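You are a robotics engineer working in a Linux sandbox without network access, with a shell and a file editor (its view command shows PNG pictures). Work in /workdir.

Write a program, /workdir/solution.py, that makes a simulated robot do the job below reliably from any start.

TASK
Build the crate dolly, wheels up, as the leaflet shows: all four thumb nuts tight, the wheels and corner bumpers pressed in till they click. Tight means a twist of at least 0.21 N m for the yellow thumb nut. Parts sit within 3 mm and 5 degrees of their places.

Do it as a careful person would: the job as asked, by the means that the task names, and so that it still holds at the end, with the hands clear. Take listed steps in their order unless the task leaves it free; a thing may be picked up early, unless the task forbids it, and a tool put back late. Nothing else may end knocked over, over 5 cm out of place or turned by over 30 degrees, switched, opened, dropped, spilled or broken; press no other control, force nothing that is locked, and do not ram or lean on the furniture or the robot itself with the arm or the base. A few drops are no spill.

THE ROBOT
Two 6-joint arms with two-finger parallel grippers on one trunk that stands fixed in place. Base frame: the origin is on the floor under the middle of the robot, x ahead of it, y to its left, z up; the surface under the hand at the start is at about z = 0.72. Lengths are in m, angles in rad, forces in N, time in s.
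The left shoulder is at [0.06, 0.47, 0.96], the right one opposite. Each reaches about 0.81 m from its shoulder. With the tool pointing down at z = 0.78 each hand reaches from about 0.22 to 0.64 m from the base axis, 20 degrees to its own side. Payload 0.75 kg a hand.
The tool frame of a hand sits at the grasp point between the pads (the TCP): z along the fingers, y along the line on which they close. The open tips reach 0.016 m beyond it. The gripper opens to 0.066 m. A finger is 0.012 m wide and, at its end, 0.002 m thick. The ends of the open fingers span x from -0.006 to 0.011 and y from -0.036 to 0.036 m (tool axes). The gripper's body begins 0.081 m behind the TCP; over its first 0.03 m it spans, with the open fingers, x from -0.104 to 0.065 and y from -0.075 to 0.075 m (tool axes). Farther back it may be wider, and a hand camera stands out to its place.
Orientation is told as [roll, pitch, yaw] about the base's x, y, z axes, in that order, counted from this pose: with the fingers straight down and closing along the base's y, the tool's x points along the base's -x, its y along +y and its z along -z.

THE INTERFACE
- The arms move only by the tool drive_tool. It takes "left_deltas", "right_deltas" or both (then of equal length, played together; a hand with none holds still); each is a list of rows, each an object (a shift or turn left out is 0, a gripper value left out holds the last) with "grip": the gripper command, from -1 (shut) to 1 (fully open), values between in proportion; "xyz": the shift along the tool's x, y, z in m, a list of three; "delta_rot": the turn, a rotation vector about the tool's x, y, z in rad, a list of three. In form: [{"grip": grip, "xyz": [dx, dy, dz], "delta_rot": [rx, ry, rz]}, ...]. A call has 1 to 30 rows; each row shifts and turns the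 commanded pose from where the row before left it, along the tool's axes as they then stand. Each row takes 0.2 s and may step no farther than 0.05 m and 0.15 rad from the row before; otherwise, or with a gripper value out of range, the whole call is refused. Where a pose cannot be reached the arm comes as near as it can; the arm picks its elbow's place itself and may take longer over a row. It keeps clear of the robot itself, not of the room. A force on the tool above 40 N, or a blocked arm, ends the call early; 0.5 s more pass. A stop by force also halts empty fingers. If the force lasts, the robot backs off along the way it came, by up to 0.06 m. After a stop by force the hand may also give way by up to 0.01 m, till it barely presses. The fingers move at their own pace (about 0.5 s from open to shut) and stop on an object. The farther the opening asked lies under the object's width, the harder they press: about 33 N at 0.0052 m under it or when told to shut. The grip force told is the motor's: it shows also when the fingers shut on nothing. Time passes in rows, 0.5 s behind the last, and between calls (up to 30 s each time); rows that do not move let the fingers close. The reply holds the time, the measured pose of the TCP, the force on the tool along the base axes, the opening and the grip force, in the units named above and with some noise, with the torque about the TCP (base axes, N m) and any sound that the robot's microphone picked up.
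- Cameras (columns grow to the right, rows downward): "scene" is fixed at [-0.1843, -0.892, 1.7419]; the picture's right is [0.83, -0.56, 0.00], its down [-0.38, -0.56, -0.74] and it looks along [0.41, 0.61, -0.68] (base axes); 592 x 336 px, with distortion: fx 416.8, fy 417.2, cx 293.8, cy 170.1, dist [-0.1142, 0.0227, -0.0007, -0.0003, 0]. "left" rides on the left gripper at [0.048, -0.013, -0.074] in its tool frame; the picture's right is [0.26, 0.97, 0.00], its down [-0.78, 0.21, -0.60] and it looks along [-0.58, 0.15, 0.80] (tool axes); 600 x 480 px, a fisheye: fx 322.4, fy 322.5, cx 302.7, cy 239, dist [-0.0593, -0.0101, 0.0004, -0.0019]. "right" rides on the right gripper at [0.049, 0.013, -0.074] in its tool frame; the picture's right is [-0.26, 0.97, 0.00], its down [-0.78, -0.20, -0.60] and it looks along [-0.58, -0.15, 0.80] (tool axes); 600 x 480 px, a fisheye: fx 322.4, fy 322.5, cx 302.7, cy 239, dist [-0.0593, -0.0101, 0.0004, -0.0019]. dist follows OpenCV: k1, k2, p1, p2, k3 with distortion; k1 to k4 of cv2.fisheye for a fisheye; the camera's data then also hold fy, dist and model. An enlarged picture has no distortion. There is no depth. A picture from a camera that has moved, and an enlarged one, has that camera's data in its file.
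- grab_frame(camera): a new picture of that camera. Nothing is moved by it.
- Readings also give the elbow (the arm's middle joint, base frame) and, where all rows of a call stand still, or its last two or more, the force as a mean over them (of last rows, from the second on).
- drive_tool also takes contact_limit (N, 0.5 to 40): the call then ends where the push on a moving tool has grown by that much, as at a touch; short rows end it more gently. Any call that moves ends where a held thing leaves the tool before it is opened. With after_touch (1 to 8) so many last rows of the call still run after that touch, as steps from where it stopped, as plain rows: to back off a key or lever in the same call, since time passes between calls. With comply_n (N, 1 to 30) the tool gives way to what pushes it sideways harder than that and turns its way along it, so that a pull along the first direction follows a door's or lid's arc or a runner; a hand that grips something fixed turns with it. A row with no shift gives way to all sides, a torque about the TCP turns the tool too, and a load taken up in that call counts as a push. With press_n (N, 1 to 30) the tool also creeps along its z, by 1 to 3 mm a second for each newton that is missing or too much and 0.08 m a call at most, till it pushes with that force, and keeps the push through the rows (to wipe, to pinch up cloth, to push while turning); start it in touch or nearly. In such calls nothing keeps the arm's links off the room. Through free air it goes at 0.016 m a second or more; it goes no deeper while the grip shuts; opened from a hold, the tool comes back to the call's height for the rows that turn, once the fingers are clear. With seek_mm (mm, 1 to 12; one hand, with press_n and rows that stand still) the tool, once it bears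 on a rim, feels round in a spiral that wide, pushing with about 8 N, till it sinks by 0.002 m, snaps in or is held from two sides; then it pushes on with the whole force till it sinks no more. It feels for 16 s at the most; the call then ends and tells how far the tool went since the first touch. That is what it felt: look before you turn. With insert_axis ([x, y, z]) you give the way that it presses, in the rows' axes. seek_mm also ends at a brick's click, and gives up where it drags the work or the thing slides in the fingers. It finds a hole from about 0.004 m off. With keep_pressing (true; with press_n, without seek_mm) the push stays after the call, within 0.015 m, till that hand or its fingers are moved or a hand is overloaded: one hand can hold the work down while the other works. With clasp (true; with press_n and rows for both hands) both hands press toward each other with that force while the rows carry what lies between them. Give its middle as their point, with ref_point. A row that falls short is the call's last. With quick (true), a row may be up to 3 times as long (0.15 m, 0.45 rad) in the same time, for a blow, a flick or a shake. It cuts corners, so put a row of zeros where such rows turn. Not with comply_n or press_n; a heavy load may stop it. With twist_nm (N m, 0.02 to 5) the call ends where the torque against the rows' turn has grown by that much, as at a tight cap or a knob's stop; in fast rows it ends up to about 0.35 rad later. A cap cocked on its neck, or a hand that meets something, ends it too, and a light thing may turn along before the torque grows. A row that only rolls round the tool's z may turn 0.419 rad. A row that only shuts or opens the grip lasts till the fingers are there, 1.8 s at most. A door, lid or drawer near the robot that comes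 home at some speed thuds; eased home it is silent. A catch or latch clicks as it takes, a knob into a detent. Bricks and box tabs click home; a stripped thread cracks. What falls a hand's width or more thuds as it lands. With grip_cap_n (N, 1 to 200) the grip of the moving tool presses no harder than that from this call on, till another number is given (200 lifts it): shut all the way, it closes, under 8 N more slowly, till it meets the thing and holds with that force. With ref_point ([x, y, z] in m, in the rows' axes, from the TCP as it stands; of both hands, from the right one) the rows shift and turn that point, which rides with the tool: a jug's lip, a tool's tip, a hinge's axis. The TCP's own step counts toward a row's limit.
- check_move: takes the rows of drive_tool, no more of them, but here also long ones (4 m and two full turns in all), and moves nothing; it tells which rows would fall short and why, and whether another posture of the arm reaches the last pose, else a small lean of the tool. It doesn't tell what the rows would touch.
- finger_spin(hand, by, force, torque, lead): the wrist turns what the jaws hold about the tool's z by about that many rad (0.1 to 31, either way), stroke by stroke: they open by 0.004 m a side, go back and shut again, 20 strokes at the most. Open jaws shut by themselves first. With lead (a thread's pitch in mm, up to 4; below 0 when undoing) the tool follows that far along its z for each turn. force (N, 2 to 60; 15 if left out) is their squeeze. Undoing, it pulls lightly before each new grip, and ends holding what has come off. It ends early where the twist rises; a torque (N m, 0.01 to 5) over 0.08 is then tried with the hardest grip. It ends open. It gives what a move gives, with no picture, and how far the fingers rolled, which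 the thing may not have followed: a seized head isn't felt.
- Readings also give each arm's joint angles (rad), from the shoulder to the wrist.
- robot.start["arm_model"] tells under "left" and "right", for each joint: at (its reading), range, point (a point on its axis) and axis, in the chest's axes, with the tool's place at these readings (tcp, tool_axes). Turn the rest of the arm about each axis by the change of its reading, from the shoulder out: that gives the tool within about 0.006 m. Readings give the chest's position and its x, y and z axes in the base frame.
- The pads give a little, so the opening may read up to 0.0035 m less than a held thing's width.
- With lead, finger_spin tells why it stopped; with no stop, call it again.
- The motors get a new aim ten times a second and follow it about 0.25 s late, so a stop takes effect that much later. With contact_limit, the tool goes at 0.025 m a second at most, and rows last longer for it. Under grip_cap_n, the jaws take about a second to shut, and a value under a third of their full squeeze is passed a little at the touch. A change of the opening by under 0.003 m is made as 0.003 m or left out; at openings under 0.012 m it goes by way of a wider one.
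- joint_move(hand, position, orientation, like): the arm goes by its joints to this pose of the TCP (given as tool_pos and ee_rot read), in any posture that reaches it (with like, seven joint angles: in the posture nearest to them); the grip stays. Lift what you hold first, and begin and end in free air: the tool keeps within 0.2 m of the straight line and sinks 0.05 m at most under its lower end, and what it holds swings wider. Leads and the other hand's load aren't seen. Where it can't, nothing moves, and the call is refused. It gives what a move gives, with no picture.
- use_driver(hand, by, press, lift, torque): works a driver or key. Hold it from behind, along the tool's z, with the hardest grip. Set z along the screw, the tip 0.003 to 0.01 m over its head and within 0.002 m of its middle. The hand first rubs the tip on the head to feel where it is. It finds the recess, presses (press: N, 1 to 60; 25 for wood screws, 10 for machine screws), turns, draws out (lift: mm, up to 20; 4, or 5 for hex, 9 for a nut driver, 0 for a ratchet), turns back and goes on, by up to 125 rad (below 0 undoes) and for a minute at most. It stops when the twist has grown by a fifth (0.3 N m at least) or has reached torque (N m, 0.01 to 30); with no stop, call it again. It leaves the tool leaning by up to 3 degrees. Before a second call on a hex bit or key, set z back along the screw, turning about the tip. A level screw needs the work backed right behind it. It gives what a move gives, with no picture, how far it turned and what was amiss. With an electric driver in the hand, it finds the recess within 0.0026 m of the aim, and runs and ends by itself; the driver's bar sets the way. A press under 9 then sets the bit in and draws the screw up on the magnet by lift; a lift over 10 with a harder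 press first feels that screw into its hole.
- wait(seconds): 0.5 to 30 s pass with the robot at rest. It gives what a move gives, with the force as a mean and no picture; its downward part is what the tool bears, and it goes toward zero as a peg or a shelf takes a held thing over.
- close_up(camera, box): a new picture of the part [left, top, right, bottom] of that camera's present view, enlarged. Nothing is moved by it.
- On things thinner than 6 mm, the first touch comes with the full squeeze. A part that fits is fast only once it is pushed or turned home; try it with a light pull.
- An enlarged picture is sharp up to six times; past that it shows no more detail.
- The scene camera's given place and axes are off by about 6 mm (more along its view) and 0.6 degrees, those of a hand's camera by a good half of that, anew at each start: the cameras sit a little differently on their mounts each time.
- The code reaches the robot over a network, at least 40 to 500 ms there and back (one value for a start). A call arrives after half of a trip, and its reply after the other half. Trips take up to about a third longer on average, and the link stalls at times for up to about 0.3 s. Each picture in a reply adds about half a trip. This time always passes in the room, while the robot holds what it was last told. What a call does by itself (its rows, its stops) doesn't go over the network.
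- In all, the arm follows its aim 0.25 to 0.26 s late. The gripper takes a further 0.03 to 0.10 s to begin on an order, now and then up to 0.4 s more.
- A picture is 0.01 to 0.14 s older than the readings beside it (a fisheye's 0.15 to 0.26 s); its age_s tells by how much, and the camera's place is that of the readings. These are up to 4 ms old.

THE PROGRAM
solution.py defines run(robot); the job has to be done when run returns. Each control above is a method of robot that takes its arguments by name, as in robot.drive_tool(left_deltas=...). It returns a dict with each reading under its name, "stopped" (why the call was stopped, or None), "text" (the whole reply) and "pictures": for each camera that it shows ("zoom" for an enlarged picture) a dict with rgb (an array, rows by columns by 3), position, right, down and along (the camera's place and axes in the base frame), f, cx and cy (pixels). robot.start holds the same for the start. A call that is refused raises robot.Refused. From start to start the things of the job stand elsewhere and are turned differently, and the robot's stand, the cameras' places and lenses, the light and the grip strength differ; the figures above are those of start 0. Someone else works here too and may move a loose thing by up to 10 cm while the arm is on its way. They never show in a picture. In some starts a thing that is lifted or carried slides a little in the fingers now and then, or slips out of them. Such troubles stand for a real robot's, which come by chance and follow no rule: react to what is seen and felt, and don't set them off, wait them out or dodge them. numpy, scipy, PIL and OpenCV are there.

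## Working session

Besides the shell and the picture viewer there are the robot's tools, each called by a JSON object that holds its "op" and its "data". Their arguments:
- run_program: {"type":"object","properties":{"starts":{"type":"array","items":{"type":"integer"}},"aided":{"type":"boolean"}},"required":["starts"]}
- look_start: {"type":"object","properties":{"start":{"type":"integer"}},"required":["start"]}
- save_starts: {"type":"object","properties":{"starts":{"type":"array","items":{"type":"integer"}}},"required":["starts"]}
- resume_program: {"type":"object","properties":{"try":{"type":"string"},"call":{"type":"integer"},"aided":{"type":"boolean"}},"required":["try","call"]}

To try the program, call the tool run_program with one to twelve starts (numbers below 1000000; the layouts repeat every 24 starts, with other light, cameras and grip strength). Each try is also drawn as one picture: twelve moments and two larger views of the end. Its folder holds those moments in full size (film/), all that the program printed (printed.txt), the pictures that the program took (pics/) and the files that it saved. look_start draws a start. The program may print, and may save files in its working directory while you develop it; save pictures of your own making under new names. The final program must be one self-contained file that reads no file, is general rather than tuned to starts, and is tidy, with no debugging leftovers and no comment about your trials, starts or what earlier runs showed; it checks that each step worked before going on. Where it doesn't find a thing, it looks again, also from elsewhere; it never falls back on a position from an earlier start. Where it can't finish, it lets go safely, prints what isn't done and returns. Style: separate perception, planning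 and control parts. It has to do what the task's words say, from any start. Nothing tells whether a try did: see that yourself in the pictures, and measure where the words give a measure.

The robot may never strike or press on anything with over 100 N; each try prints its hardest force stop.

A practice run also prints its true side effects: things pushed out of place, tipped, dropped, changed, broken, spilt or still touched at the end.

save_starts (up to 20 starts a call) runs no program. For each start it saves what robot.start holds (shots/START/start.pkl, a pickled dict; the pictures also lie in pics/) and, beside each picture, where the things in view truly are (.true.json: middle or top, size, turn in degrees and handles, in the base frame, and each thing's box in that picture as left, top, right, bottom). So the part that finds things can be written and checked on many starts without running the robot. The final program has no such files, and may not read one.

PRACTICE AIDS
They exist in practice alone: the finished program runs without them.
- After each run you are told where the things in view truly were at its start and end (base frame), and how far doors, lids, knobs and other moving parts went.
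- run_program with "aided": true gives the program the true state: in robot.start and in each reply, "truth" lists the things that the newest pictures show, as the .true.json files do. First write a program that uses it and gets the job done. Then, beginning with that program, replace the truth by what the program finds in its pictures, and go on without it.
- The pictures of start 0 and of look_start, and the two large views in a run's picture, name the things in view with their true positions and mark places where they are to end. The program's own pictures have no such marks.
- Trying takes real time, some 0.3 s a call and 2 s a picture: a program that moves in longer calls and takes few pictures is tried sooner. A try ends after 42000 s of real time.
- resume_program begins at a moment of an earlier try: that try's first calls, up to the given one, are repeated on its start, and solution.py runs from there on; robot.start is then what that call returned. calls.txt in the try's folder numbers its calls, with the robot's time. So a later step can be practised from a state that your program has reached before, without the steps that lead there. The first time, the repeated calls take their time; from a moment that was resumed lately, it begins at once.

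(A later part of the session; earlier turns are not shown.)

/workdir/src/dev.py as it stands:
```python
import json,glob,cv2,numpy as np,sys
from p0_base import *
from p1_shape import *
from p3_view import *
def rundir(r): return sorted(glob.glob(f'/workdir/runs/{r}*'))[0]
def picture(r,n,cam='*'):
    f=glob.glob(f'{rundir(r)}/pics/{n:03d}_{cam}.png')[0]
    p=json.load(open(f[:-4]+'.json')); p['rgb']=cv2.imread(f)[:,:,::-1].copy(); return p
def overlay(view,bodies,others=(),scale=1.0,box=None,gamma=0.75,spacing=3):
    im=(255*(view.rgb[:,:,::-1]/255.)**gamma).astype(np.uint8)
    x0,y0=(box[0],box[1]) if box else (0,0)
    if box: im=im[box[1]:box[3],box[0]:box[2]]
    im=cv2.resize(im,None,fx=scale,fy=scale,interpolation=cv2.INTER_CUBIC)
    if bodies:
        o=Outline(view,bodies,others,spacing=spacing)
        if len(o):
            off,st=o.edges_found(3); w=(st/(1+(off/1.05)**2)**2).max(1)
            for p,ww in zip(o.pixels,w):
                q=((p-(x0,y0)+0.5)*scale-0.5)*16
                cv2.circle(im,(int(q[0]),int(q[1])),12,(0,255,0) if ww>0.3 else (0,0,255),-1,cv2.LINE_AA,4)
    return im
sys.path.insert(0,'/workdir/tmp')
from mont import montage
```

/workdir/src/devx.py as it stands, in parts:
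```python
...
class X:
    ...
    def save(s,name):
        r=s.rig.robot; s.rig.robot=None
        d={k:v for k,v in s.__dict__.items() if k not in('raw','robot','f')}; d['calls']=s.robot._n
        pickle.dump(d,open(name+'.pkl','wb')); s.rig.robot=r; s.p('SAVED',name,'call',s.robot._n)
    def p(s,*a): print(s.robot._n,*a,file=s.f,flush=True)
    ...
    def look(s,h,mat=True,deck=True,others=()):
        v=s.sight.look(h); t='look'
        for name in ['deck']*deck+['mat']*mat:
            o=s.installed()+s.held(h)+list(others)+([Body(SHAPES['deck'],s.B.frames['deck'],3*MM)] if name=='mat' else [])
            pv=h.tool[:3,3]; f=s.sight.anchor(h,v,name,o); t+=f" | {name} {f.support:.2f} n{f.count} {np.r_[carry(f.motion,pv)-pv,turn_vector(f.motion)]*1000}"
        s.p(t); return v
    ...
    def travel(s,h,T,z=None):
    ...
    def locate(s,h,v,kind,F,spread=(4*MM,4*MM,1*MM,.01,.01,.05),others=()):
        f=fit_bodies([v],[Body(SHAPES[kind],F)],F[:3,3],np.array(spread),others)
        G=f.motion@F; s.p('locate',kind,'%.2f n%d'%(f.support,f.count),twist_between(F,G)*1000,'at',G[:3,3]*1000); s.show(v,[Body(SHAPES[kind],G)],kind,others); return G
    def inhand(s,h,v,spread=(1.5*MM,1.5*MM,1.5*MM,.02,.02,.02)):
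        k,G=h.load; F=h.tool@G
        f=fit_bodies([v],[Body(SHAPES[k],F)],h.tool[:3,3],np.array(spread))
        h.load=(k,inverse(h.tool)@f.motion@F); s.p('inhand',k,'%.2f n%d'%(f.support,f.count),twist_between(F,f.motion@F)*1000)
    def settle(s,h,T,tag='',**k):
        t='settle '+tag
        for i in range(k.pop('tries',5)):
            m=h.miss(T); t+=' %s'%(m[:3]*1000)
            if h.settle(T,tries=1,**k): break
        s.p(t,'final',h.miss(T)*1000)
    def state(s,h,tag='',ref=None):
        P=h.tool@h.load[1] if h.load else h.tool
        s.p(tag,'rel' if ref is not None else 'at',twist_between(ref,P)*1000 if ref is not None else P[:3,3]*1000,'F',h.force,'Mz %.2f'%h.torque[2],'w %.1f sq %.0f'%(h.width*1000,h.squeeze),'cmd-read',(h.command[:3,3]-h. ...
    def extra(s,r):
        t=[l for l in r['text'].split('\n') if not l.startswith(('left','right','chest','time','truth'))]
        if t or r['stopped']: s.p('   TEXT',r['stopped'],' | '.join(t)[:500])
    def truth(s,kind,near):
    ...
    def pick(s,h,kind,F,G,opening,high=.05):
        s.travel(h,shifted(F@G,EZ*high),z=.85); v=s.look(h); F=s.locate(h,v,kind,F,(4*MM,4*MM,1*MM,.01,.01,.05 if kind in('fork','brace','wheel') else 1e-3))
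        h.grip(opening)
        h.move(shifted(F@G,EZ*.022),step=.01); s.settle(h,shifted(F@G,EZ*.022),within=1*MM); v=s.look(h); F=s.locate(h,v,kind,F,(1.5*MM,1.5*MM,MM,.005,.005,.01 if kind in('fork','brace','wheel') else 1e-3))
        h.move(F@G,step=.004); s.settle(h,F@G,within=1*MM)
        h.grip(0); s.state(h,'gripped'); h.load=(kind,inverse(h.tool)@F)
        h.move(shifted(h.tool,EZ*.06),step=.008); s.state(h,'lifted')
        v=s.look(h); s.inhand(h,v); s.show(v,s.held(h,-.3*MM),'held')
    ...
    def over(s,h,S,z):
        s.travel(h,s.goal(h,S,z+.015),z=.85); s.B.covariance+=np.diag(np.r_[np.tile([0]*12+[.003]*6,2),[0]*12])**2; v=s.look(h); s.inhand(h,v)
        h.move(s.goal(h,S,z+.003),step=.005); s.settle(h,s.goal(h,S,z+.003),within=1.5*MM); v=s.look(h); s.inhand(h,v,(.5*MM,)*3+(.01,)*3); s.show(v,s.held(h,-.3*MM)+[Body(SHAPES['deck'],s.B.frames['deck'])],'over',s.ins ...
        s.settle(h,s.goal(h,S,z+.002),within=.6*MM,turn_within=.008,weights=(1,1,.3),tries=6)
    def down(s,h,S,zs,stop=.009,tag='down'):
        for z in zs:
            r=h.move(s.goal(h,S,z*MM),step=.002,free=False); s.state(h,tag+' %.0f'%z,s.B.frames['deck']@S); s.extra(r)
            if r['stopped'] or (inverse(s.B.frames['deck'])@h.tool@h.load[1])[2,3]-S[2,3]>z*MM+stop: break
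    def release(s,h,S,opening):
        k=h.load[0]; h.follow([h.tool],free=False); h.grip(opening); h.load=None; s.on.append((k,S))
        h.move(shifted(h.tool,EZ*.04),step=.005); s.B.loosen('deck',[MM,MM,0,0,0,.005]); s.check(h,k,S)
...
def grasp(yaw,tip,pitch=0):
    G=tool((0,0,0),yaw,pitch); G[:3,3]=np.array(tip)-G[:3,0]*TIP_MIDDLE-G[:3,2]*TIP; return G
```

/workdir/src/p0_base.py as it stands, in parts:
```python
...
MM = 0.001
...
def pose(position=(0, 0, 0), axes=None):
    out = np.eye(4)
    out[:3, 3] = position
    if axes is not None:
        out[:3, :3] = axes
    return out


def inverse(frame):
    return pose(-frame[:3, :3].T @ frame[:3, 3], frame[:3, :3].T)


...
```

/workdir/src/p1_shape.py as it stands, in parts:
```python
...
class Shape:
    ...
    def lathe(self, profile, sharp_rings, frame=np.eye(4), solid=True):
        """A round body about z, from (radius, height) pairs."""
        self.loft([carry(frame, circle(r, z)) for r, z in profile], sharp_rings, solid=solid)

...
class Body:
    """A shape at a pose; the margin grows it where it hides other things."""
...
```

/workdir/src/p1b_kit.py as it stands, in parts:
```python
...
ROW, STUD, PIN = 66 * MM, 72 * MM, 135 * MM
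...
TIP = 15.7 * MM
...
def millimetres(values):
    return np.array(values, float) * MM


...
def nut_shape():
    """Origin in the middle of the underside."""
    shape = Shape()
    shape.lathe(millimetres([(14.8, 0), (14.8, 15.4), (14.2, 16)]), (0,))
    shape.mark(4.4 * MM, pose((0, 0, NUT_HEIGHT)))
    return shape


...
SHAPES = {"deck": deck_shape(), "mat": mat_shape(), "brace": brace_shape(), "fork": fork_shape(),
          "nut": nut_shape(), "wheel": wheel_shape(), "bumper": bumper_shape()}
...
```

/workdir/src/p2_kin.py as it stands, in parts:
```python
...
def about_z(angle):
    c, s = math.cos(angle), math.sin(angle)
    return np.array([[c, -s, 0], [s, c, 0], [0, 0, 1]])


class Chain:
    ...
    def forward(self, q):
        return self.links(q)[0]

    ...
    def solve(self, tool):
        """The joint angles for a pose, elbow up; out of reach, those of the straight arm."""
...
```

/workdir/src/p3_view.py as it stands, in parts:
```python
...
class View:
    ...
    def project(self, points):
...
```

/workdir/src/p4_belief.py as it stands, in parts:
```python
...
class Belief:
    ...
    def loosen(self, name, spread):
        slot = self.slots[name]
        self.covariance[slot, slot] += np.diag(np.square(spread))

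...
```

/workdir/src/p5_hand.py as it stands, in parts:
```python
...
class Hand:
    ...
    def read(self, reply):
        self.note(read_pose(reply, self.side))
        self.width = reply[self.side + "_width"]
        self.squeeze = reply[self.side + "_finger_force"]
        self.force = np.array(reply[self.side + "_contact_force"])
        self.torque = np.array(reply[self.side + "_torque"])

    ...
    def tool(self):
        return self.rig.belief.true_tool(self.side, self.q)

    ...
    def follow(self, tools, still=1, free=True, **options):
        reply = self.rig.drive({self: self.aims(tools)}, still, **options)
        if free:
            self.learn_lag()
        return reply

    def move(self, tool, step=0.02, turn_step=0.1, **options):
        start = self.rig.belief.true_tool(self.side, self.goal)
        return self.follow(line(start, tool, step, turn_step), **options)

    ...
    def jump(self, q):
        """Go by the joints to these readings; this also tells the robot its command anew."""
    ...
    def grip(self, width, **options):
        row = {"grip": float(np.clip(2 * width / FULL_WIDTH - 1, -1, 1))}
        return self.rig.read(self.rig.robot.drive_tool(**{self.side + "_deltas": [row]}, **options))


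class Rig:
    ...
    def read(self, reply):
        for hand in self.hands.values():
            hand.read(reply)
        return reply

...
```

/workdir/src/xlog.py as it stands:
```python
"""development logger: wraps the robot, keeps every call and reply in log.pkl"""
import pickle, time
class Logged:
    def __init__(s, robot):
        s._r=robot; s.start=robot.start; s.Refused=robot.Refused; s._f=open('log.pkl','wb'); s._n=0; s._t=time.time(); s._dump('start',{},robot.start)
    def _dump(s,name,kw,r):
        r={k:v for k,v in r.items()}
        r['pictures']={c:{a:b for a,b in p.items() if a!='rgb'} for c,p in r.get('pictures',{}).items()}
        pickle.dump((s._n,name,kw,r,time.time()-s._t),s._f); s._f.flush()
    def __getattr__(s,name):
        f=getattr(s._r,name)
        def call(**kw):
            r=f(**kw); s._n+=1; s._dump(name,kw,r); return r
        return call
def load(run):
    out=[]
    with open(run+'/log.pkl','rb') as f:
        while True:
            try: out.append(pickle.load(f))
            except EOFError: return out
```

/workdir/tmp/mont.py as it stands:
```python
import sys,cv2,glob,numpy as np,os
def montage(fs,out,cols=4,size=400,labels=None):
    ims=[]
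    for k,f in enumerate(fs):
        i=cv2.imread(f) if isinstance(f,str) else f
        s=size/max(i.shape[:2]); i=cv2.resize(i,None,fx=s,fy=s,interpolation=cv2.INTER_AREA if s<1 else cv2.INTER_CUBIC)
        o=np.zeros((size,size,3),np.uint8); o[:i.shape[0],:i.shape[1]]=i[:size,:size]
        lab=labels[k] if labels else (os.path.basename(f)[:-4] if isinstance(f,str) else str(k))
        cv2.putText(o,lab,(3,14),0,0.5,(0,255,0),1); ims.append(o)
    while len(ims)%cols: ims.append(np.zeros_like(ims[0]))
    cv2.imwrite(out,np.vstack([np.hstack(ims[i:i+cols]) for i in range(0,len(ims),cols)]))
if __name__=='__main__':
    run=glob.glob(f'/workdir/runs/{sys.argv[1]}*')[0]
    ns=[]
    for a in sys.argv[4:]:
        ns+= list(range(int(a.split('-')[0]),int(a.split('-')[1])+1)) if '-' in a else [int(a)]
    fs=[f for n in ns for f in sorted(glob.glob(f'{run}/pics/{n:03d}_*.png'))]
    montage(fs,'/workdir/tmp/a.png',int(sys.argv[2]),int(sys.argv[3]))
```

View /workdir/tmp/a.png

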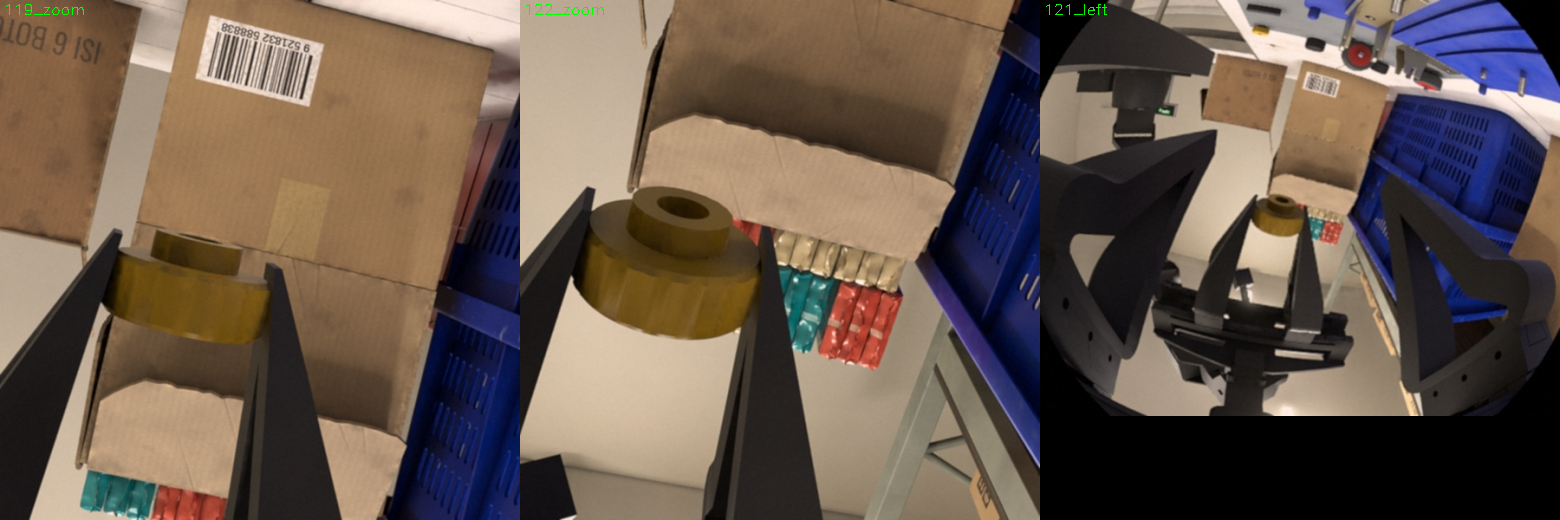

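```bash
cd /workdir && python3 - <<'EOF'
import re
s=open('src/p1b_kit.py').read()
s=s.replace("""    shape.lathe(millimetres([(14.8, 0), (14.8, 15.4), (14.2, 16)]), (0,))
""","""    shape.lathe(millimetres([(8, 0), (8, 6)]), (0,))
    shape.lathe(millimetres([(14.7, 6), (14.7, 15.4), (14.2, 16)]), (0,))
""")
open('src/p1b_kit.py','w').write(s)
EOF
cat > solution.py <<'EOF'
import sys; sys.path.insert(0,'/workdir/src')
from devx import *
def resync(x,h):
    h.command=h.chain.forward(h.q); h.goal=h.q; h.way[:]=0; h.trim[:]=0
def run(robot):
    x=X(robot,'/workdir/runs/013_start0/seek.pkl'); h=x.R; o=x.L
    resync(x,h); h.load=None
    S=pose((-ROW,-STUD,.011)); z=.007
    h.grip(.042)
    def where():
        x.B.loosen('deck',[MM,MM,0,0,0,.01]); v=x.look(h,mat=False,others=[Body(SHAPES['nut'],x.B.frames['deck']@S@pose((0,0,z)),2*MM)])
        N=x.locate(h,v,'nut',x.B.frames['deck']@S@pose((0,0,z)),(.3*MM,.3*MM,1.5*MM,.002,.002,.001)); D=inverse(x.B.frames['deck']@S)@N
        x.p('NUT',D[:3,3]*1000,'deck',x.B.frames['deck'][:3,3]*1000,'in tool',(inverse(h.tool)@N)[:3,3]*1000); return D[2,3]
    def T(yaw):
        G=tool((0,0,0),yaw); G[:3,3]=np.array((0,0,z+.0025))-G[:3,0]*.003-G[:3,2]*TIP
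        return x.B.frames['deck']@S@G
    def roll(a,b,step=20): return [T(y) for y in np.linspace(a,b,1+math.ceil(abs(a-b)/step))[1:]]
    z=where()
    h.follow(roll(45,110,8)); 
    for k in range(16):
        x.settle(h,T(110),within=1*MM,tries=2)
        h.grip(0); x.state(h,'grip')
        r=h.follow(roll(110,-70,7.5),free=False,twist_nm=.25); x.extra(r); x.state(h,'turned t=%.0f lag %.0f'%(r['time'],(h.chain.solve(h.command)-h.q)[5]*1000))
        if r['stopped']: resync(x,h); break
        h.grip(.042); h.follow(roll(-70,110,7.5)); z=where()
    x.save('tight')
    h.grip(.042); z=where()
EOF
```

```text
(no output)
```

{"op": "resume_program", "data": {"try": "013_start0", "call": 112}}

```text
start 0: the program ran to its end; ended at 364 s after 81 calls; force stops 0; side effects: none; picture: runs/014_start0/film.png
truly, at the start (base frame, m): dolly brace middle [0.307, 0.142, 0.74], turned -90.0 degrees; dolly brace middle [0.307, -0.202, 0.74], turned -90.0 degrees; wheel fork middle [0.415, 0.228, 0.747], turned -90.0 degrees; wheel fork middle [0.542, 0.228, 0.747], turned -90.0 degrees; wheel fork middle [0.415, -0.288, 0.747], turned -90.0 degrees; wheel fork middle [0.542, -0.288, 0.747], turned -90.0 degrees; yellow thumb nut middle [0.249, 0.135, 0.728], turned 79.0 degrees; dolly wheel middle [0.541, 0.473, 0.739], turned 72.0 degrees; corner bumper middle [0.436, 0.355, 0.736], turned -78.0 degrees; yellow thumb nut middle [0.456, 0.426, 0.728], turned 94.0 degrees; dolly wheel middle [0.61, 0.34, 0.745], turned -20.0 degrees; corner bumper middle [0.547, 0.363, 0.736], turned -90.0 degrees; yellow thumb nut middle [0.377, -0.355, 0.734], turned -90.0 degrees; dolly wheel middle [0.457, -0.358, 0.751], turned -90.0 degrees; corner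 bumper middle [0.395, -0.44, 0.736], turned 124.0 degrees; yellow thumb nut middle [0.295, -0.425, 0.734], turned 109.0 degrees
truly, at the end (base frame, m): dolly brace middle [0.307, 0.142, 0.74], turned -90.0 degrees; dolly brace middle [0.414, -0.029, 0.746], turned -91.0 degrees; wheel fork middle [0.416, 0.228, 0.747], turned -90.0 degrees; wheel fork middle [0.543, 0.228, 0.747], turned -90.0 degrees; wheel fork middle [0.412, -0.135, 0.771], turned -1.0 degrees; wheel fork middle [0.543, -0.288, 0.747], turned -90.0 degrees; yellow thumb nut middle [0.249, 0.135, 0.728], turned 79.0 degrees; dolly wheel middle [0.541, 0.473, 0.739], turned 72.0 degrees; corner bumper middle [0.436, 0.355, 0.736], turned -78.0 degrees; yellow thumb nut middle [0.456, 0.426, 0.728], turned 94.0 degrees; dolly wheel middle [0.61, 0.34, 0.745], turned -20.0 degrees; corner bumper middle [0.547, 0.363, 0.736], turned -90.0 degrees; yellow thumb nut middle [0.413, -0.101, 0.761], turned -96.0 degrees; dolly wheel middle [0.457, -0.358, 0.751], turned -90.0 degrees; corner bumper middle [0.395, -0.44, 0.736], turned 124.0 degrees; yellow thumb nut middle [0.295, -0.425, 0.734], turned 109.0 degrees
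```

```bash
cd /workdir
cat runs/014_start0/x.txt | grep -v -e look -e locate -e settle | cut -c1-260
```

```text
114 NUT [-0.3 -0.4  7.5] deck [481.5 -29.9 742.1] in tool [ 5.6 -0.4 18.1]
118 grip at [415.8 -97.6 783.5] F [-7.  -7.8  2.6] Mz 0.00 w 28.4 sq 33 cmd-read [ 1.1  0.3 -2.5]
119 turned t=182 lag 11 at [ 418.5 -104.5  782.7] F [ 4.2  4.7 -5.3] Mz 0.12 w 28.3 sq 33 cmd-read [1.3 2.6 9.2]
122 NUT [ 0.1 -0.4  6.7] deck [482.4 -28.9 742.1] in tool [ 4.8  1.1 24. ]
125 grip at [416.  -97.9 779.2] F [-7.5 -8.7  2.4] Mz 0.02 w 28.3 sq 33 cmd-read [-0.5  1.  -3.6]
126 turned t=198 lag 10 at [ 418.  -103.1  778.2] F [ 9.9  9.1 -3.6] Mz 0.06 w 28.1 sq 33 cmd-read [1.2 1.  9.8]
129 NUT [ 0.  -0.5  6.1] deck [482.6 -28.9 742.1] in tool [ 5.5  0.9 19.8]
132 grip at [415.8 -97.2 777.9] F [-3.6 -3.7  1.2] Mz 0.01 w 28.1 sq 33 cmd-read [-2.4 -2.7 -3.5]
133 turned t=214 lag 5 at [ 418.3 -104.   777.3] F [ 5.1  6.1 -6.8] Mz 0.01 w 28.1 sq 33 cmd-read [0.1 0.4 8.9]
136 NUT [-0.  -0.5  5.4] deck [482.6 -29.  742.1] in tool [ 4.9 -0.7 18.6]
138 grip at [415.7 -98.2 777.3] F [ 8.5  9.9 -1.3] Mz -0.07 w 28.1 sq 33 cmd-read [-0.4  1.4  8.4]
139 turned t=230 lag 1 at [ 417.6 -103.7  776.7] F [6.3 6.3 0. ] Mz 0.04 w 28.1 sq 33 cmd-read [ 1.  -0.4  8.5]
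142 NUT [ 0.  -0.5  4.7] deck [482.3 -29.2 742.1] in tool [ 3.8  0.6 18. ]
143 grip at [415.9 -98.6 776. ] F [ 4.7  4.  -1.1] Mz 0.04 w 28.1 sq 33 cmd-read [-0.3  1.9  9.4]
144 turned t=244 lag 2 at [ 417.4 -103.1  775.3] F [ 5.9  5.4 -3.2] Mz -0.01 w 28.1 sq 33 cmd-read [ 0.2 -0.8  9.6]
147 NUT [-0.  -0.5  4.1] deck [482.2 -29.4 742.1] in tool [ 5.   0.2 18.9]
150 grip at [414.6 -97.9 775.4] F [ 8.   7.7 -1.2] Mz -0.06 w 28.1 sq 33 cmd-read [-0.2 -0.5  8.7]
151 turned t=261 lag 8 at [ 416.6 -104.8  775.1] F [ 8.8  9.1 -1.3] Mz 0.08 w 28.1 sq 33 cmd-read [ 0.6 -0.3  8.9]
154 NUT [-0.  -0.6  3.5] deck [481.6 -29.8 742.1] in tool [ 4.1  0.6 18.3]
155 grip at [415.1 -98.7 774.6] F [ 3.4  3.1 -3.6] Mz 0.01 w 28.1 sq 33 cmd-read [-0.8  0.8  9.3]
156 turned t=275 lag 6 at [ 416.2 -104.1  774.2] F [ 5.2  5.2 -2.1] Mz 0.00 w 28.1 sq 33 cmd-read [ 0.1 -1.4  9.4]
159 NUT [ 0.1 -0.5  2.8] deck [481.2 -30.1 742.1] in tool [ 3.4  1.  18.4]
160 grip at [ 414.4 -100.   774.2] F [ 3.7  3.8 -3.8] Mz 0.01 w 28.1 sq 33 cmd-read [-0.8  1.7  9.5]
161 turned t=290 lag 6 at [ 415.6 -103.3  773.2] F [11.3 11.8 -2.2] Mz 0.00 w 28.1 sq 33 cmd-read [-0.  -2.5  9.9]
164 NUT [ 0.  -0.5  2.2] deck [481.2 -30.  742.1] in tool [ 4.2  0.3 19.3]
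166 grip at [414.  -98.3 773.7] F [4.1 4.2 0.6] Mz 0.01 w 28.1 sq 34 cmd-read [-2.7 -1.   6.1]
167 turned t=305 lag 7 at [ 415.7 -104.5  772.7] F [ 7.7  6.6 -8.9] Mz 0.01 w 28.1 sq 33 cmd-read [-0.6 -1.4  9.5]
170 NUT [ 0.  -0.4  1.6] deck [480.7 -30.2 742.1] in tool [ 3.5  0.8 20. ]
173 grip at [412.8 -99.5 771.4] F [ 9.   9.2 -0.1] Mz 0.06 w 28.1 sq 33 cmd-read [-3.7  0.3  6.1]
174 turned t=321 lag 3 at [ 414.6 -103.3  771. ] F [10.4 11.8 -9.5] Mz 0.00 w 28.1 sq 33 cmd-read [-1.  -2.6  9.9]
177 NUT [ 0.  -0.4  0.9] deck [480.3 -30.2 742.1] in tool [ 4.  -0.4 18.7]
178 grip at [412.8 -98.5 772.6] F [ 3.1  3.1 -2.8] Mz 0.01 w 28.1 sq 33 cmd-read [-2.7  0.2  8.3]
179 turned t=335 lag 2 at [ 414.7 -102.6  771.9] F [10.2 12.   0.4] Mz -0.03 w 28.1 sq 33 cmd-read [-1.6 -3.3  8.6]
182 NUT [ 0.  -0.4  0.4] deck [480.6 -29.4 742.1] in tool [ 3.   0.7 18.7]
183 grip at [413.8 -98.5 772.2] F [ 6.1  6.1 -2.9] Mz -0.08 w 28.1 sq 33 cmd-read [-4.   0.1  8.3]
184 turned t=350 lag 32 at [ 414.6 -101.4  771.5] F [ 7.9  7.6 -3.1] Mz 0.27 w 28.1 sq 33 cmd-read [-2.1 -3.6  8.3]
187 NUT [ 0.  -0.3 -0.2] deck [480.7 -29.1 742.1] in tool [ 3.6 -0.7 18.9]
190 grip at [412.3 -97.8 771.3] F [ 6.8  6.3 -1.8] Mz 0.05 w 28.1 sq 33 cmd-read [-4.   0.7  8.2]
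191    TEXT stopped in row 3 (right hand): the torque grew by the amount asked; the commanded pose is now the measured one stopped in row 3 (right hand): the torque grew by the amount asked; the commanded pose is now the measured one
191 turned t=363 lag 2935 at [413.4 -96.7 770.8] F [5.  6.9 3.1] Mz -0.34 w 28.1 sq 33 cmd-read [-0.8 -8.1  8.3]
191 SAVED tight call 191
193 NUT [ 0.  -0.2 -0.2] deck [480.3 -29.  742.1] in tool [ 3.8  0.9 17.6]
```

```bash
cd /workdir
cat > solution.py <<'EOF'
import sys; sys.path.insert(0,'/workdir/src')
from devx import *
def run(robot):
    x=X(robot,'/workdir/runs/014_start0/tight.pkl'); h=x.R; o=x.L; x.robot._n=183
    q0=h.q[5]; tot=0
    def roll(a,n=1):
        nonlocal tot; tot+=a*n
        r=x.rig.read(x.robot.drive_tool(right_deltas=[{'delta_rot':[0,0,a]}]*n+[{}]*3)); x.extra(r); x.p('cmd %.2f went %.3f lag %.0f Mz %.2f w %.1f'%(tot,h.q[5]-q0,(tot-h.q[5]+q0)*1000,h.torque[2],h.width*1000))
    roll(.2,11)
    for k in range(18): roll(.1)
    h.grip(.044); x.robot.drive_tool(right_deltas=[{'xyz':[0,0,-.02]}]*4+[{}]); x.rig.read(x.robot.wait(seconds=.5)); h.trim[:]=0; h.jump(h.q)
    x.on.append(('nut',pose((-ROW,-STUD,.011)))); x.B.loosen('deck',[5*MM,5*MM,0,0,0,.05])
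    # hand pictures
    x.travel(o,tool((.36,.2,.93),-90,50))
    for yaw in (0,90,-90):
        x.travel(h,tool((.38,-.06,.90),yaw),z=.9); x.sight.look(o)
    x.travel(o,tool((.3,.45,.95),0))
    x.travel(h,tool((.40,-.15,.88),0)); x.look(h)
    W=pose((.457,-.358,.751),about_z(90*DEG)@Z_TO_X)
    G=inverse(W)@pose(W[:3,3])@grasp(0,(0,0,.0105))
    x.pick(h,'wheel',W,G,.046)
    S=pose((-ROW,-PIN,.0425),about_z(180*DEG)@Z_TO_X); x.over(h,S,.014); x.save('wheel')
    x.down(h,S,(10,8,6,4,2,0,-2,-4,-6,-8,-10,-12,-15,-18),stop=.03)
    v=x.look(h); x.inhand(h,v,(3*MM,)*3+(.02,)*3); x.state(h,'end',x.B.frames['deck']@S)
    x.release(h,S,.036); x.save('wheeled')
    x.pick(h,'bumper',x.truth('bumper',(.39,-.44)),grasp(0,(0,0,.005)),.05)
    x.travel(h,tool((.38,-.08,.92),90),z=.9)
    x.travel(o,tool((.37,.1,.9),-90,55)); o.move(tool((.37,-.02,.87),-90,75)); v=x.sight.look(o); p=v.project((h.tool@h.load[1])[:3,3]); x.robot.close_up(camera='left',box=[int(p[0]-80),int(p[1]-80),int(p[0]+80),int(p[1]+80)])
    o.move(tool((.37,.1,.9),-90,55)); x.travel(o,tool((.3,.45,.95),0))
    S=pose((-PEG_X,-PEG_Y,0),about_z(45*DEG)); x.over(h,S,.013); x.save('bumper')
    x.down(h,S,(12,10,8,6,4,2,0,-2,-4,-6,-8,-10,-12,-15),stop=.03)
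    v=x.look(h); x.inhand(h,v,(3*MM,)*3+(.02,)*3); x.state(h,'end',x.B.frames['deck']@S)
    x.release(h,S,.046); x.save('bumped')
EOF
```

```text
(no output)
```

{"op": "resume_program", "data": {"try": "014_start0", "call": 183}}

```text
start 0: the program ran to its end; ended at 551 s after 134 calls; force stops 1, the hardest at 46 N; side effects: none; picture: runs/015_start0/film.png
truly, at the start (base frame, m): dolly brace middle [0.307, 0.142, 0.74], turned -90.0 degrees; dolly brace middle [0.307, -0.202, 0.74], turned -90.0 degrees; wheel fork middle [0.415, 0.228, 0.747], turned -90.0 degrees; wheel fork middle [0.542, 0.228, 0.747], turned -90.0 degrees; wheel fork middle [0.415, -0.288, 0.747], turned -90.0 degrees; wheel fork middle [0.542, -0.288, 0.747], turned -90.0 degrees; yellow thumb nut middle [0.249, 0.135, 0.728], turned 79.0 degrees; dolly wheel middle [0.541, 0.473, 0.739], turned 72.0 degrees; corner bumper middle [0.436, 0.355, 0.736], turned -78.0 degrees; yellow thumb nut middle [0.456, 0.426, 0.728], turned 94.0 degrees; dolly wheel middle [0.61, 0.34, 0.745], turned -20.0 degrees; corner bumper middle [0.547, 0.363, 0.736], turned -90.0 degrees; yellow thumb nut middle [0.377, -0.355, 0.734], turned -90.0 degrees; dolly wheel middle [0.457, -0.358, 0.751], turned -90.0 degrees; corner bumper middle [0.395, -0.44, 0.736], turned 124.0 degrees; yellow thumb nut middle [0.295, -0.425, 0.734], turned 109.0 degrees
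truly, at the end (base frame, m): dolly brace middle [0.307, 0.142, 0.74], turned -90.0 degrees; dolly brace middle [0.408, -0.027, 0.746], turned -93.0 degrees; wheel fork middle [0.416, 0.228, 0.747], turned -90.0 degrees; wheel fork middle [0.543, 0.228, 0.747], turned -90.0 degrees; wheel fork middle [0.403, -0.133, 0.771], turned -3.0 degrees; wheel fork middle [0.543, -0.288, 0.747], turned -90.0 degrees; yellow thumb nut middle [0.249, 0.135, 0.728], turned 79.0 degrees; dolly wheel middle [0.541, 0.473, 0.739], turned 72.0 degrees; corner bumper middle [0.436, 0.355, 0.736], turned -78.0 degrees; yellow thumb nut middle [0.456, 0.426, 0.728], turned 94.0 degrees; dolly wheel middle [0.61, 0.34, 0.745], turned -20.0 degrees; corner bumper middle [0.547, 0.363, 0.736], turned -90.0 degrees; yellow thumb nut middle [0.404, -0.099, 0.761], turned -107.0 degrees; dolly wheel middle [0.402, -0.161, 0.784], turned -3.0 degrees; corner bumper middle [0.353, -0.212, 0.753], turned 167.0 degrees; yellow thumb nut middle [0.295, -0.425, 0.734], turned 109.0 degrees
```

```bash
cd /workdir && cat runs/015_start0/x.txt | grep -v -e look -e travel -e settle | cut -c1-200; ls runs/015_start0/pics/*.png | xargs -n1 basename | tr '\n' ' '; python3 - <<'EOF'
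import sys,glob; sys.path.insert(0,'tmp')
from mont import montage
f=sorted(glob.glob('runs/015_start0/pics/*left.png'))[-4:-1]+sorted(glob.glob('runs/015_start0/pics/*zoom.png'))[-1:]
o=sorted(glob.glob('runs/015_start0/o*.jpg'))
montage(f+[o[3],o[4]],'tmp/a.png',3,640)
EOF
```

```text
184 cmd 2.20 went 2.187 lag 13 Mz 0.04 w 28.1
185 cmd 2.30 went 2.284 lag 16 Mz 0.15 w 28.1
186 cmd 2.40 went 2.380 lag 20 Mz 0.08 w 28.1
187 cmd 2.50 went 2.480 lag 20 Mz 0.08 w 28.1
188 cmd 2.60 went 2.581 lag 19 Mz 0.09 w 28.1
189 cmd 2.70 went 2.686 lag 14 Mz 0.08 w 28.1
190 cmd 2.80 went 2.782 lag 18 Mz 0.13 w 28.1
191 cmd 2.90 went 2.885 lag 15 Mz 0.09 w 28.1
192 cmd 3.00 went 2.972 lag 28 Mz 0.19 w 28.1
193 cmd 3.10 went 3.068 lag 32 Mz 0.22 w 28.1
194 cmd 3.20 went 3.162 lag 38 Mz 0.33 w 28.1
195 cmd 3.30 went 3.250 lag 50 Mz 0.39 w 28.1
196 cmd 3.40 went 3.352 lag 48 Mz 0.42 w 28.1
197 cmd 3.50 went 3.432 lag 68 Mz 0.57 w 28.1
198 cmd 3.60 went 3.533 lag 67 Mz 0.55 w 28.1
199 cmd 3.70 went 3.634 lag 66 Mz 0.53 w 28.6
200 cmd 3.80 went 3.744 lag 56 Mz 0.48 w 28.8
201 cmd 3.90 went 3.856 lag 44 Mz 0.39 w 28.7
202 cmd 4.00 went 3.979 lag 21 Mz 0.09 w 28.1
219 locate wheel 0.64 n112 [ 1.2 -4.5 -1.8 -5.2 -0.3  2. ] at [ 458.2 -362.5  749.2]
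224 locate wheel 0.68 n126 [ 1.   4.6 -0.2 -1.2 -0.   3.3] at [ 459.3 -357.9  749. ]
226 gripped at [ 465.4 -358.5  775.1] F [-6.7 -1.9  3.2] Mz 0.06 w 19.0 sq 33 cmd-read [3.8 3.1 6.1]
227 lifted at [ 456.5 -358.3  805.6] F [-0.1 -0.3 -7.3] Mz 0.04 w 19.0 sq 33 cmd-read [ 8.1  2.6 19.3]
228 inhand wheel 0.79 n86 [ 0.2 -0.5  0.4 28.7 -2.   1.2]
230 inhand wheel 0.73 n89 [-0.   0.  -0.   2.3  2.9  0.8]
237 inhand wheel 0.56 n92 [-0.1 -0.4  0.5 -4.8  6.7 -4.5]
239 SAVED wheel call 239
240 down 10 rel [-0.2 -0.2  3.1 -0.7  4.  -4.7] F [-0.4 -0.5  5.7] Mz -0.01 w 19.0 sq 33 cmd-read [ 0.6 -1.7  2.4]
241 down 8 rel [-0.1 -0.4  1.3 -2.7  5.  -4.7] F [-0.9 -0.8  4.8] Mz 0.00 w 19.0 sq 33 cmd-read [ 0.  -1.1  2.2]
242 down 6 rel [-0.  -0.2 -0.5 -2.7  5.  -4.8] F [0.7 1.  4.7] Mz 0.02 w 19.0 sq 33 cmd-read [-0.1 -1.3  2. ]
243 down 4 rel [-0.1 -0.1 -1.3 -2.7  5.  -4.8] F [-1.4 -1.3  8.8] Mz 0.00 w 19.0 sq 33 cmd-read [-0.1 -1.3  0.8]
244 down 2 rel [-0.1  0.  -1.5 -2.7  5.  -4.8] F [-2.5 -2.  13.1] Mz -0.04 w 19.0 sq 33 cmd-read [-0.1 -1.5 -1. ]
245 down 0 rel [ 0.2  0.2 -1.5 -2.7  4.  -4.8] F [ 0.4  1.  16.7] Mz -0.03 w 19.0 sq 33 cmd-read [-0.4 -1.7 -3. ]
246 down -2 rel [ 0.5  0.4 -1.5 -0.8  1.9 -4.8] F [-2.2 -1.8 17.6] Mz 0.00 w 19.0 sq 33 cmd-read [-0.6 -1.9 -5. ]
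247 down -4 rel [ 1.1  0.4 -1.3  1.2 -0.2 -2.9] F [-3.9 -2.9 20.5] Mz 0.02 w 19.0 sq 33 cmd-read [-1.2 -1.8 -7.2]
247    TEXT None heard: snap
248 down -6 rel [ 1.3  0.5 -1.4  1.2 -0.2 -2.9] F [-6.3 -5.6 25.8] Mz 0.02 w 19.0 sq 33 cmd-read [-1.4 -1.9 -9.1]
249 down -8 rel [ 1.4  0.5 -1.5  2.1 -2.2 -2.9] F [-5.  -4.2 29.8] Mz -0.01 w 19.0 sq 33 cmd-read [ -1.5  -2.  -11. ]
250 down -10 rel [ 1.5  0.6 -1.5  2.1 -2.2 -2.9] F [-5.9 -5.6 34.1] Mz -0.02 w 19.0 sq 33 cmd-read [ -1.6  -2.1 -13. ]
251 down -12 rel [ 1.6  0.7 -1.6  2.1 -3.2 -2.9] F [-8.  -7.2 37.1] Mz -0.05 w 19.0 sq 33 cmd-read [ -1.7  -2.2 -14.9]
252 down -15 rel [ 1.2  0.4 -1.2  3.2 -1.2 -3. ] F [-4.3 -4.3 -1.2] Mz 0.00 w 19.0 sq 33 cmd-read [ -1.3  -2.  -18.3]
252    TEXT stopped in row 3 (right hand): the force on the tool passed its limit at 46 N (the readings are from after the stop); the commanded pose is now the measured one stops so far: 1, the hardes
253 inhand wheel 0.55 n93 [ 0.   0.4 -0.1 -0.1  5.   1.2]
253 end rel [ 0.6  1.3 -1.   2.9  3.4 -1.3] F [-4.3 -4.3 -1.2] Mz 0.00 w 19.0 sq 33 cmd-read [ -0.6  -2.4 -18.3]
257 locate wheel 0.63 n84 [ 1.6  0.8 -1.6  0.   2.2 -1.4] at [ 403.6 -160.3  782.8]
257 SAVED wheeled call 257
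259 locate bumper 0.73 n120 [ 1.4  1.1 -0.9 -0.9 -4.6  0. ] at [ 396.4 -438.9  724.6]
267 locate bumper 0.71 n146 [ 0.4 -0.2  0.1 -1.4 -4.5 -0. ] at [ 396.8 -439.1  724.7]
274 gripped at [ 404.4 -439.   747.2] F [-4.2 -0.8  4.3] Mz -0.06 w 31.1 sq 33 cmd-read [ -2.   -5.9 -16. ]
275 lifted at [ 403.6 -441.8  794.6] F [-0.1 -0.5 -6.9] Mz -0.03 w 31.1 sq 33 cmd-read [ 2.  -4.7 -7.8]
276 inhand bumper 0.40 n119 [ 0.9  0.6 -0.9  4.5 -4.5 -2.1]
285 inhand bumper 0.36 n119 [ 0.  -0.1  0.3 -5.3  5.5  2.2]
292 inhand bumper 0.63 n141 [  0.2  -0.8   0.8  -2.5 -11.7   1.6]
298 SAVED bumper call 298
299 down 12 rel [ 0.6  0.7 15.8  3.4 -5.4 -1.5] F [-4.  -3.3  2.2] Mz -0.03 w 34.7 sq 33 cmd-read [ -2.5  -2.  -21.1]
299    TEXT None stops so far: 1, the hardest at 46 N
300 down 10 rel [ 0.8  1.3 13.7  3.4 -4.  -2.5] F [-3.9 -3.5  2.3] Mz 0.07 w 34.7 sq 33 cmd-read [ -3.2  -3.  -21.2]
300    TEXT None stops so far: 1, the hardest at 46 N
301 down 8 rel [ 0.2  0.7 11.2 -0.1 -0.4 -2.5] F [-3.5 -3.6  3.7] Mz 0.07 w 34.7 sq 33 cmd-read [ -3.2  -2.9 -21. ]
301    TEXT None stops so far: 1, the hardest at 46 N
302 down 6 rel [ 0.9  1.  10.6  2.7 -3.3 -2.5] F [-0.8 -1.7  5.8] Mz -0.03 w 34.7 sq 33 cmd-read [ -4.2  -3.4 -22.6]
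302    TEXT None stops so far: 1, the hardest at 46 N
303 down 4 rel [ 1.3  0.9  7.3  2.6 -3.3 -4.5] F [-1.9 -1.9  4.7] Mz 0.04 w 34.7 sq 33 cmd-read [ -5.   -3.6 -21.4]
303    TEXT None stops so far: 1, the hardest at 46 N
304 down 2 rel [ 1.3  1.   6.   3.9 -4.8 -4.5] F [-0.7 -0.1  4.2] Mz 0.04 w 34.7 sq 33 cmd-read [ -5.3  -3.9 -22.3]
304    TEXT None stops so far: 1, the hardest at 46 N
305 down 0 rel [ 1.3  0.9  3.9  3.9 -4.8 -4.6] F [-0.3 -0.3  3.9] Mz 0.02 w 34.7 sq 33 cmd-read [ -5.5  -4.  -22.2]
305    TEXT None stops so far: 1, the hardest at 46 N
306 down -2 rel [ 1.2  0.8  1.8  4.5 -5.5 -4.6] F [1.4 1.1 3.5] Mz 0.01 w 34.7 sq 34 cmd-read [ -5.7  -4.1 -22.1]
306    TEXT None stops so far: 1, the hardest at 46 N
307 down -4 rel [ 1.5  0.8  0.3  4.5 -5.6 -4.6] F [-0.6 -1.9  6.4] Mz 0.01 w 34.7 sq 33 cmd-read [ -6.2  -4.2 -22.7]
307    TEXT None stops so far: 1, the hardest at 46 N
308 down -6 rel [ 1.7  0.9  0.1  5.9 -7.  -4.6] F [-0.4 -1.  12.4] Mz -0.02 w 34.7 sq 33 cmd-read [ -6.5  -4.4 -24.5]
308    TEXT None stops so far: 1, the hardest at 46 N
309 down -8 rel [ 1.8  0.9 -0.   5.9 -7.  -4.6] F [-1.5 -2.  15.6] Mz -0.04 w 34.7 sq 33 cmd-read [ -6.6  -4.4 -26.4]
309    TEXT None stops so far: 1, the hardest at 46 N
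310 down -10 rel [ 1.9  1.  -0.1  7.2 -8.5 -4.6] F [-4.  -4.7 19.1] Mz -0.05 w 34.7 sq 33 cmd-read [ -6.8  -4.4 -28.2]
310    TEXT None stops so far: 1, the hardest at 46 N
311 down -12 rel [ 1.5  0.8 -0.9  5.9 -7.  -4.6] F [-5.7 -4.9 25.9] Mz -0.02 w 34.7 sq 32 cmd-read [ -6.3  -4.2 -29.3]
311    TEXT None heard: snap | stops so far: 1, the hardest at 46 N
312 down -15 rel [ 1.8  1.1 -1.8  7.9 -9.2 -7.6] F [-7.2 -6.4 26.8] Mz -0.02 w 34.7 sq 33 cmd-read [ -6.5  -4.2 -31.3]
312    TEXT None stops so far: 1, the hardest at 46 N
313 inhand bumper 0.65 n152 [-0.4 -0.3  1.1  2.6 -4.4  0.1]
313 end rel [  1.2   1.   -0.7  11.8 -14.2  -8.9] F [-7.2 -6.4 26.8] Mz -0.02 w 34.7 sq 33 cmd-read [ -6.3  -4.4 -31.4]
317 locate bumper 0.85 n128 [ 0.2  0.2 -0.5  4.1 -8.2  0.1] at [ 352.8 -210.2  741.5]
317 SAVED bumped call 317
251_left.png 254_left.png 257_left.png 260_right.png 263_right.png 268_right.png 272_right.png 274_right.png 282_right.png 298_right.png 303_right.png 305_right.png 313_right.png 323_right.png 327_left.png 328_zoom.png 332_right.png 340_right.png 362_right.png 366_right.png 
```

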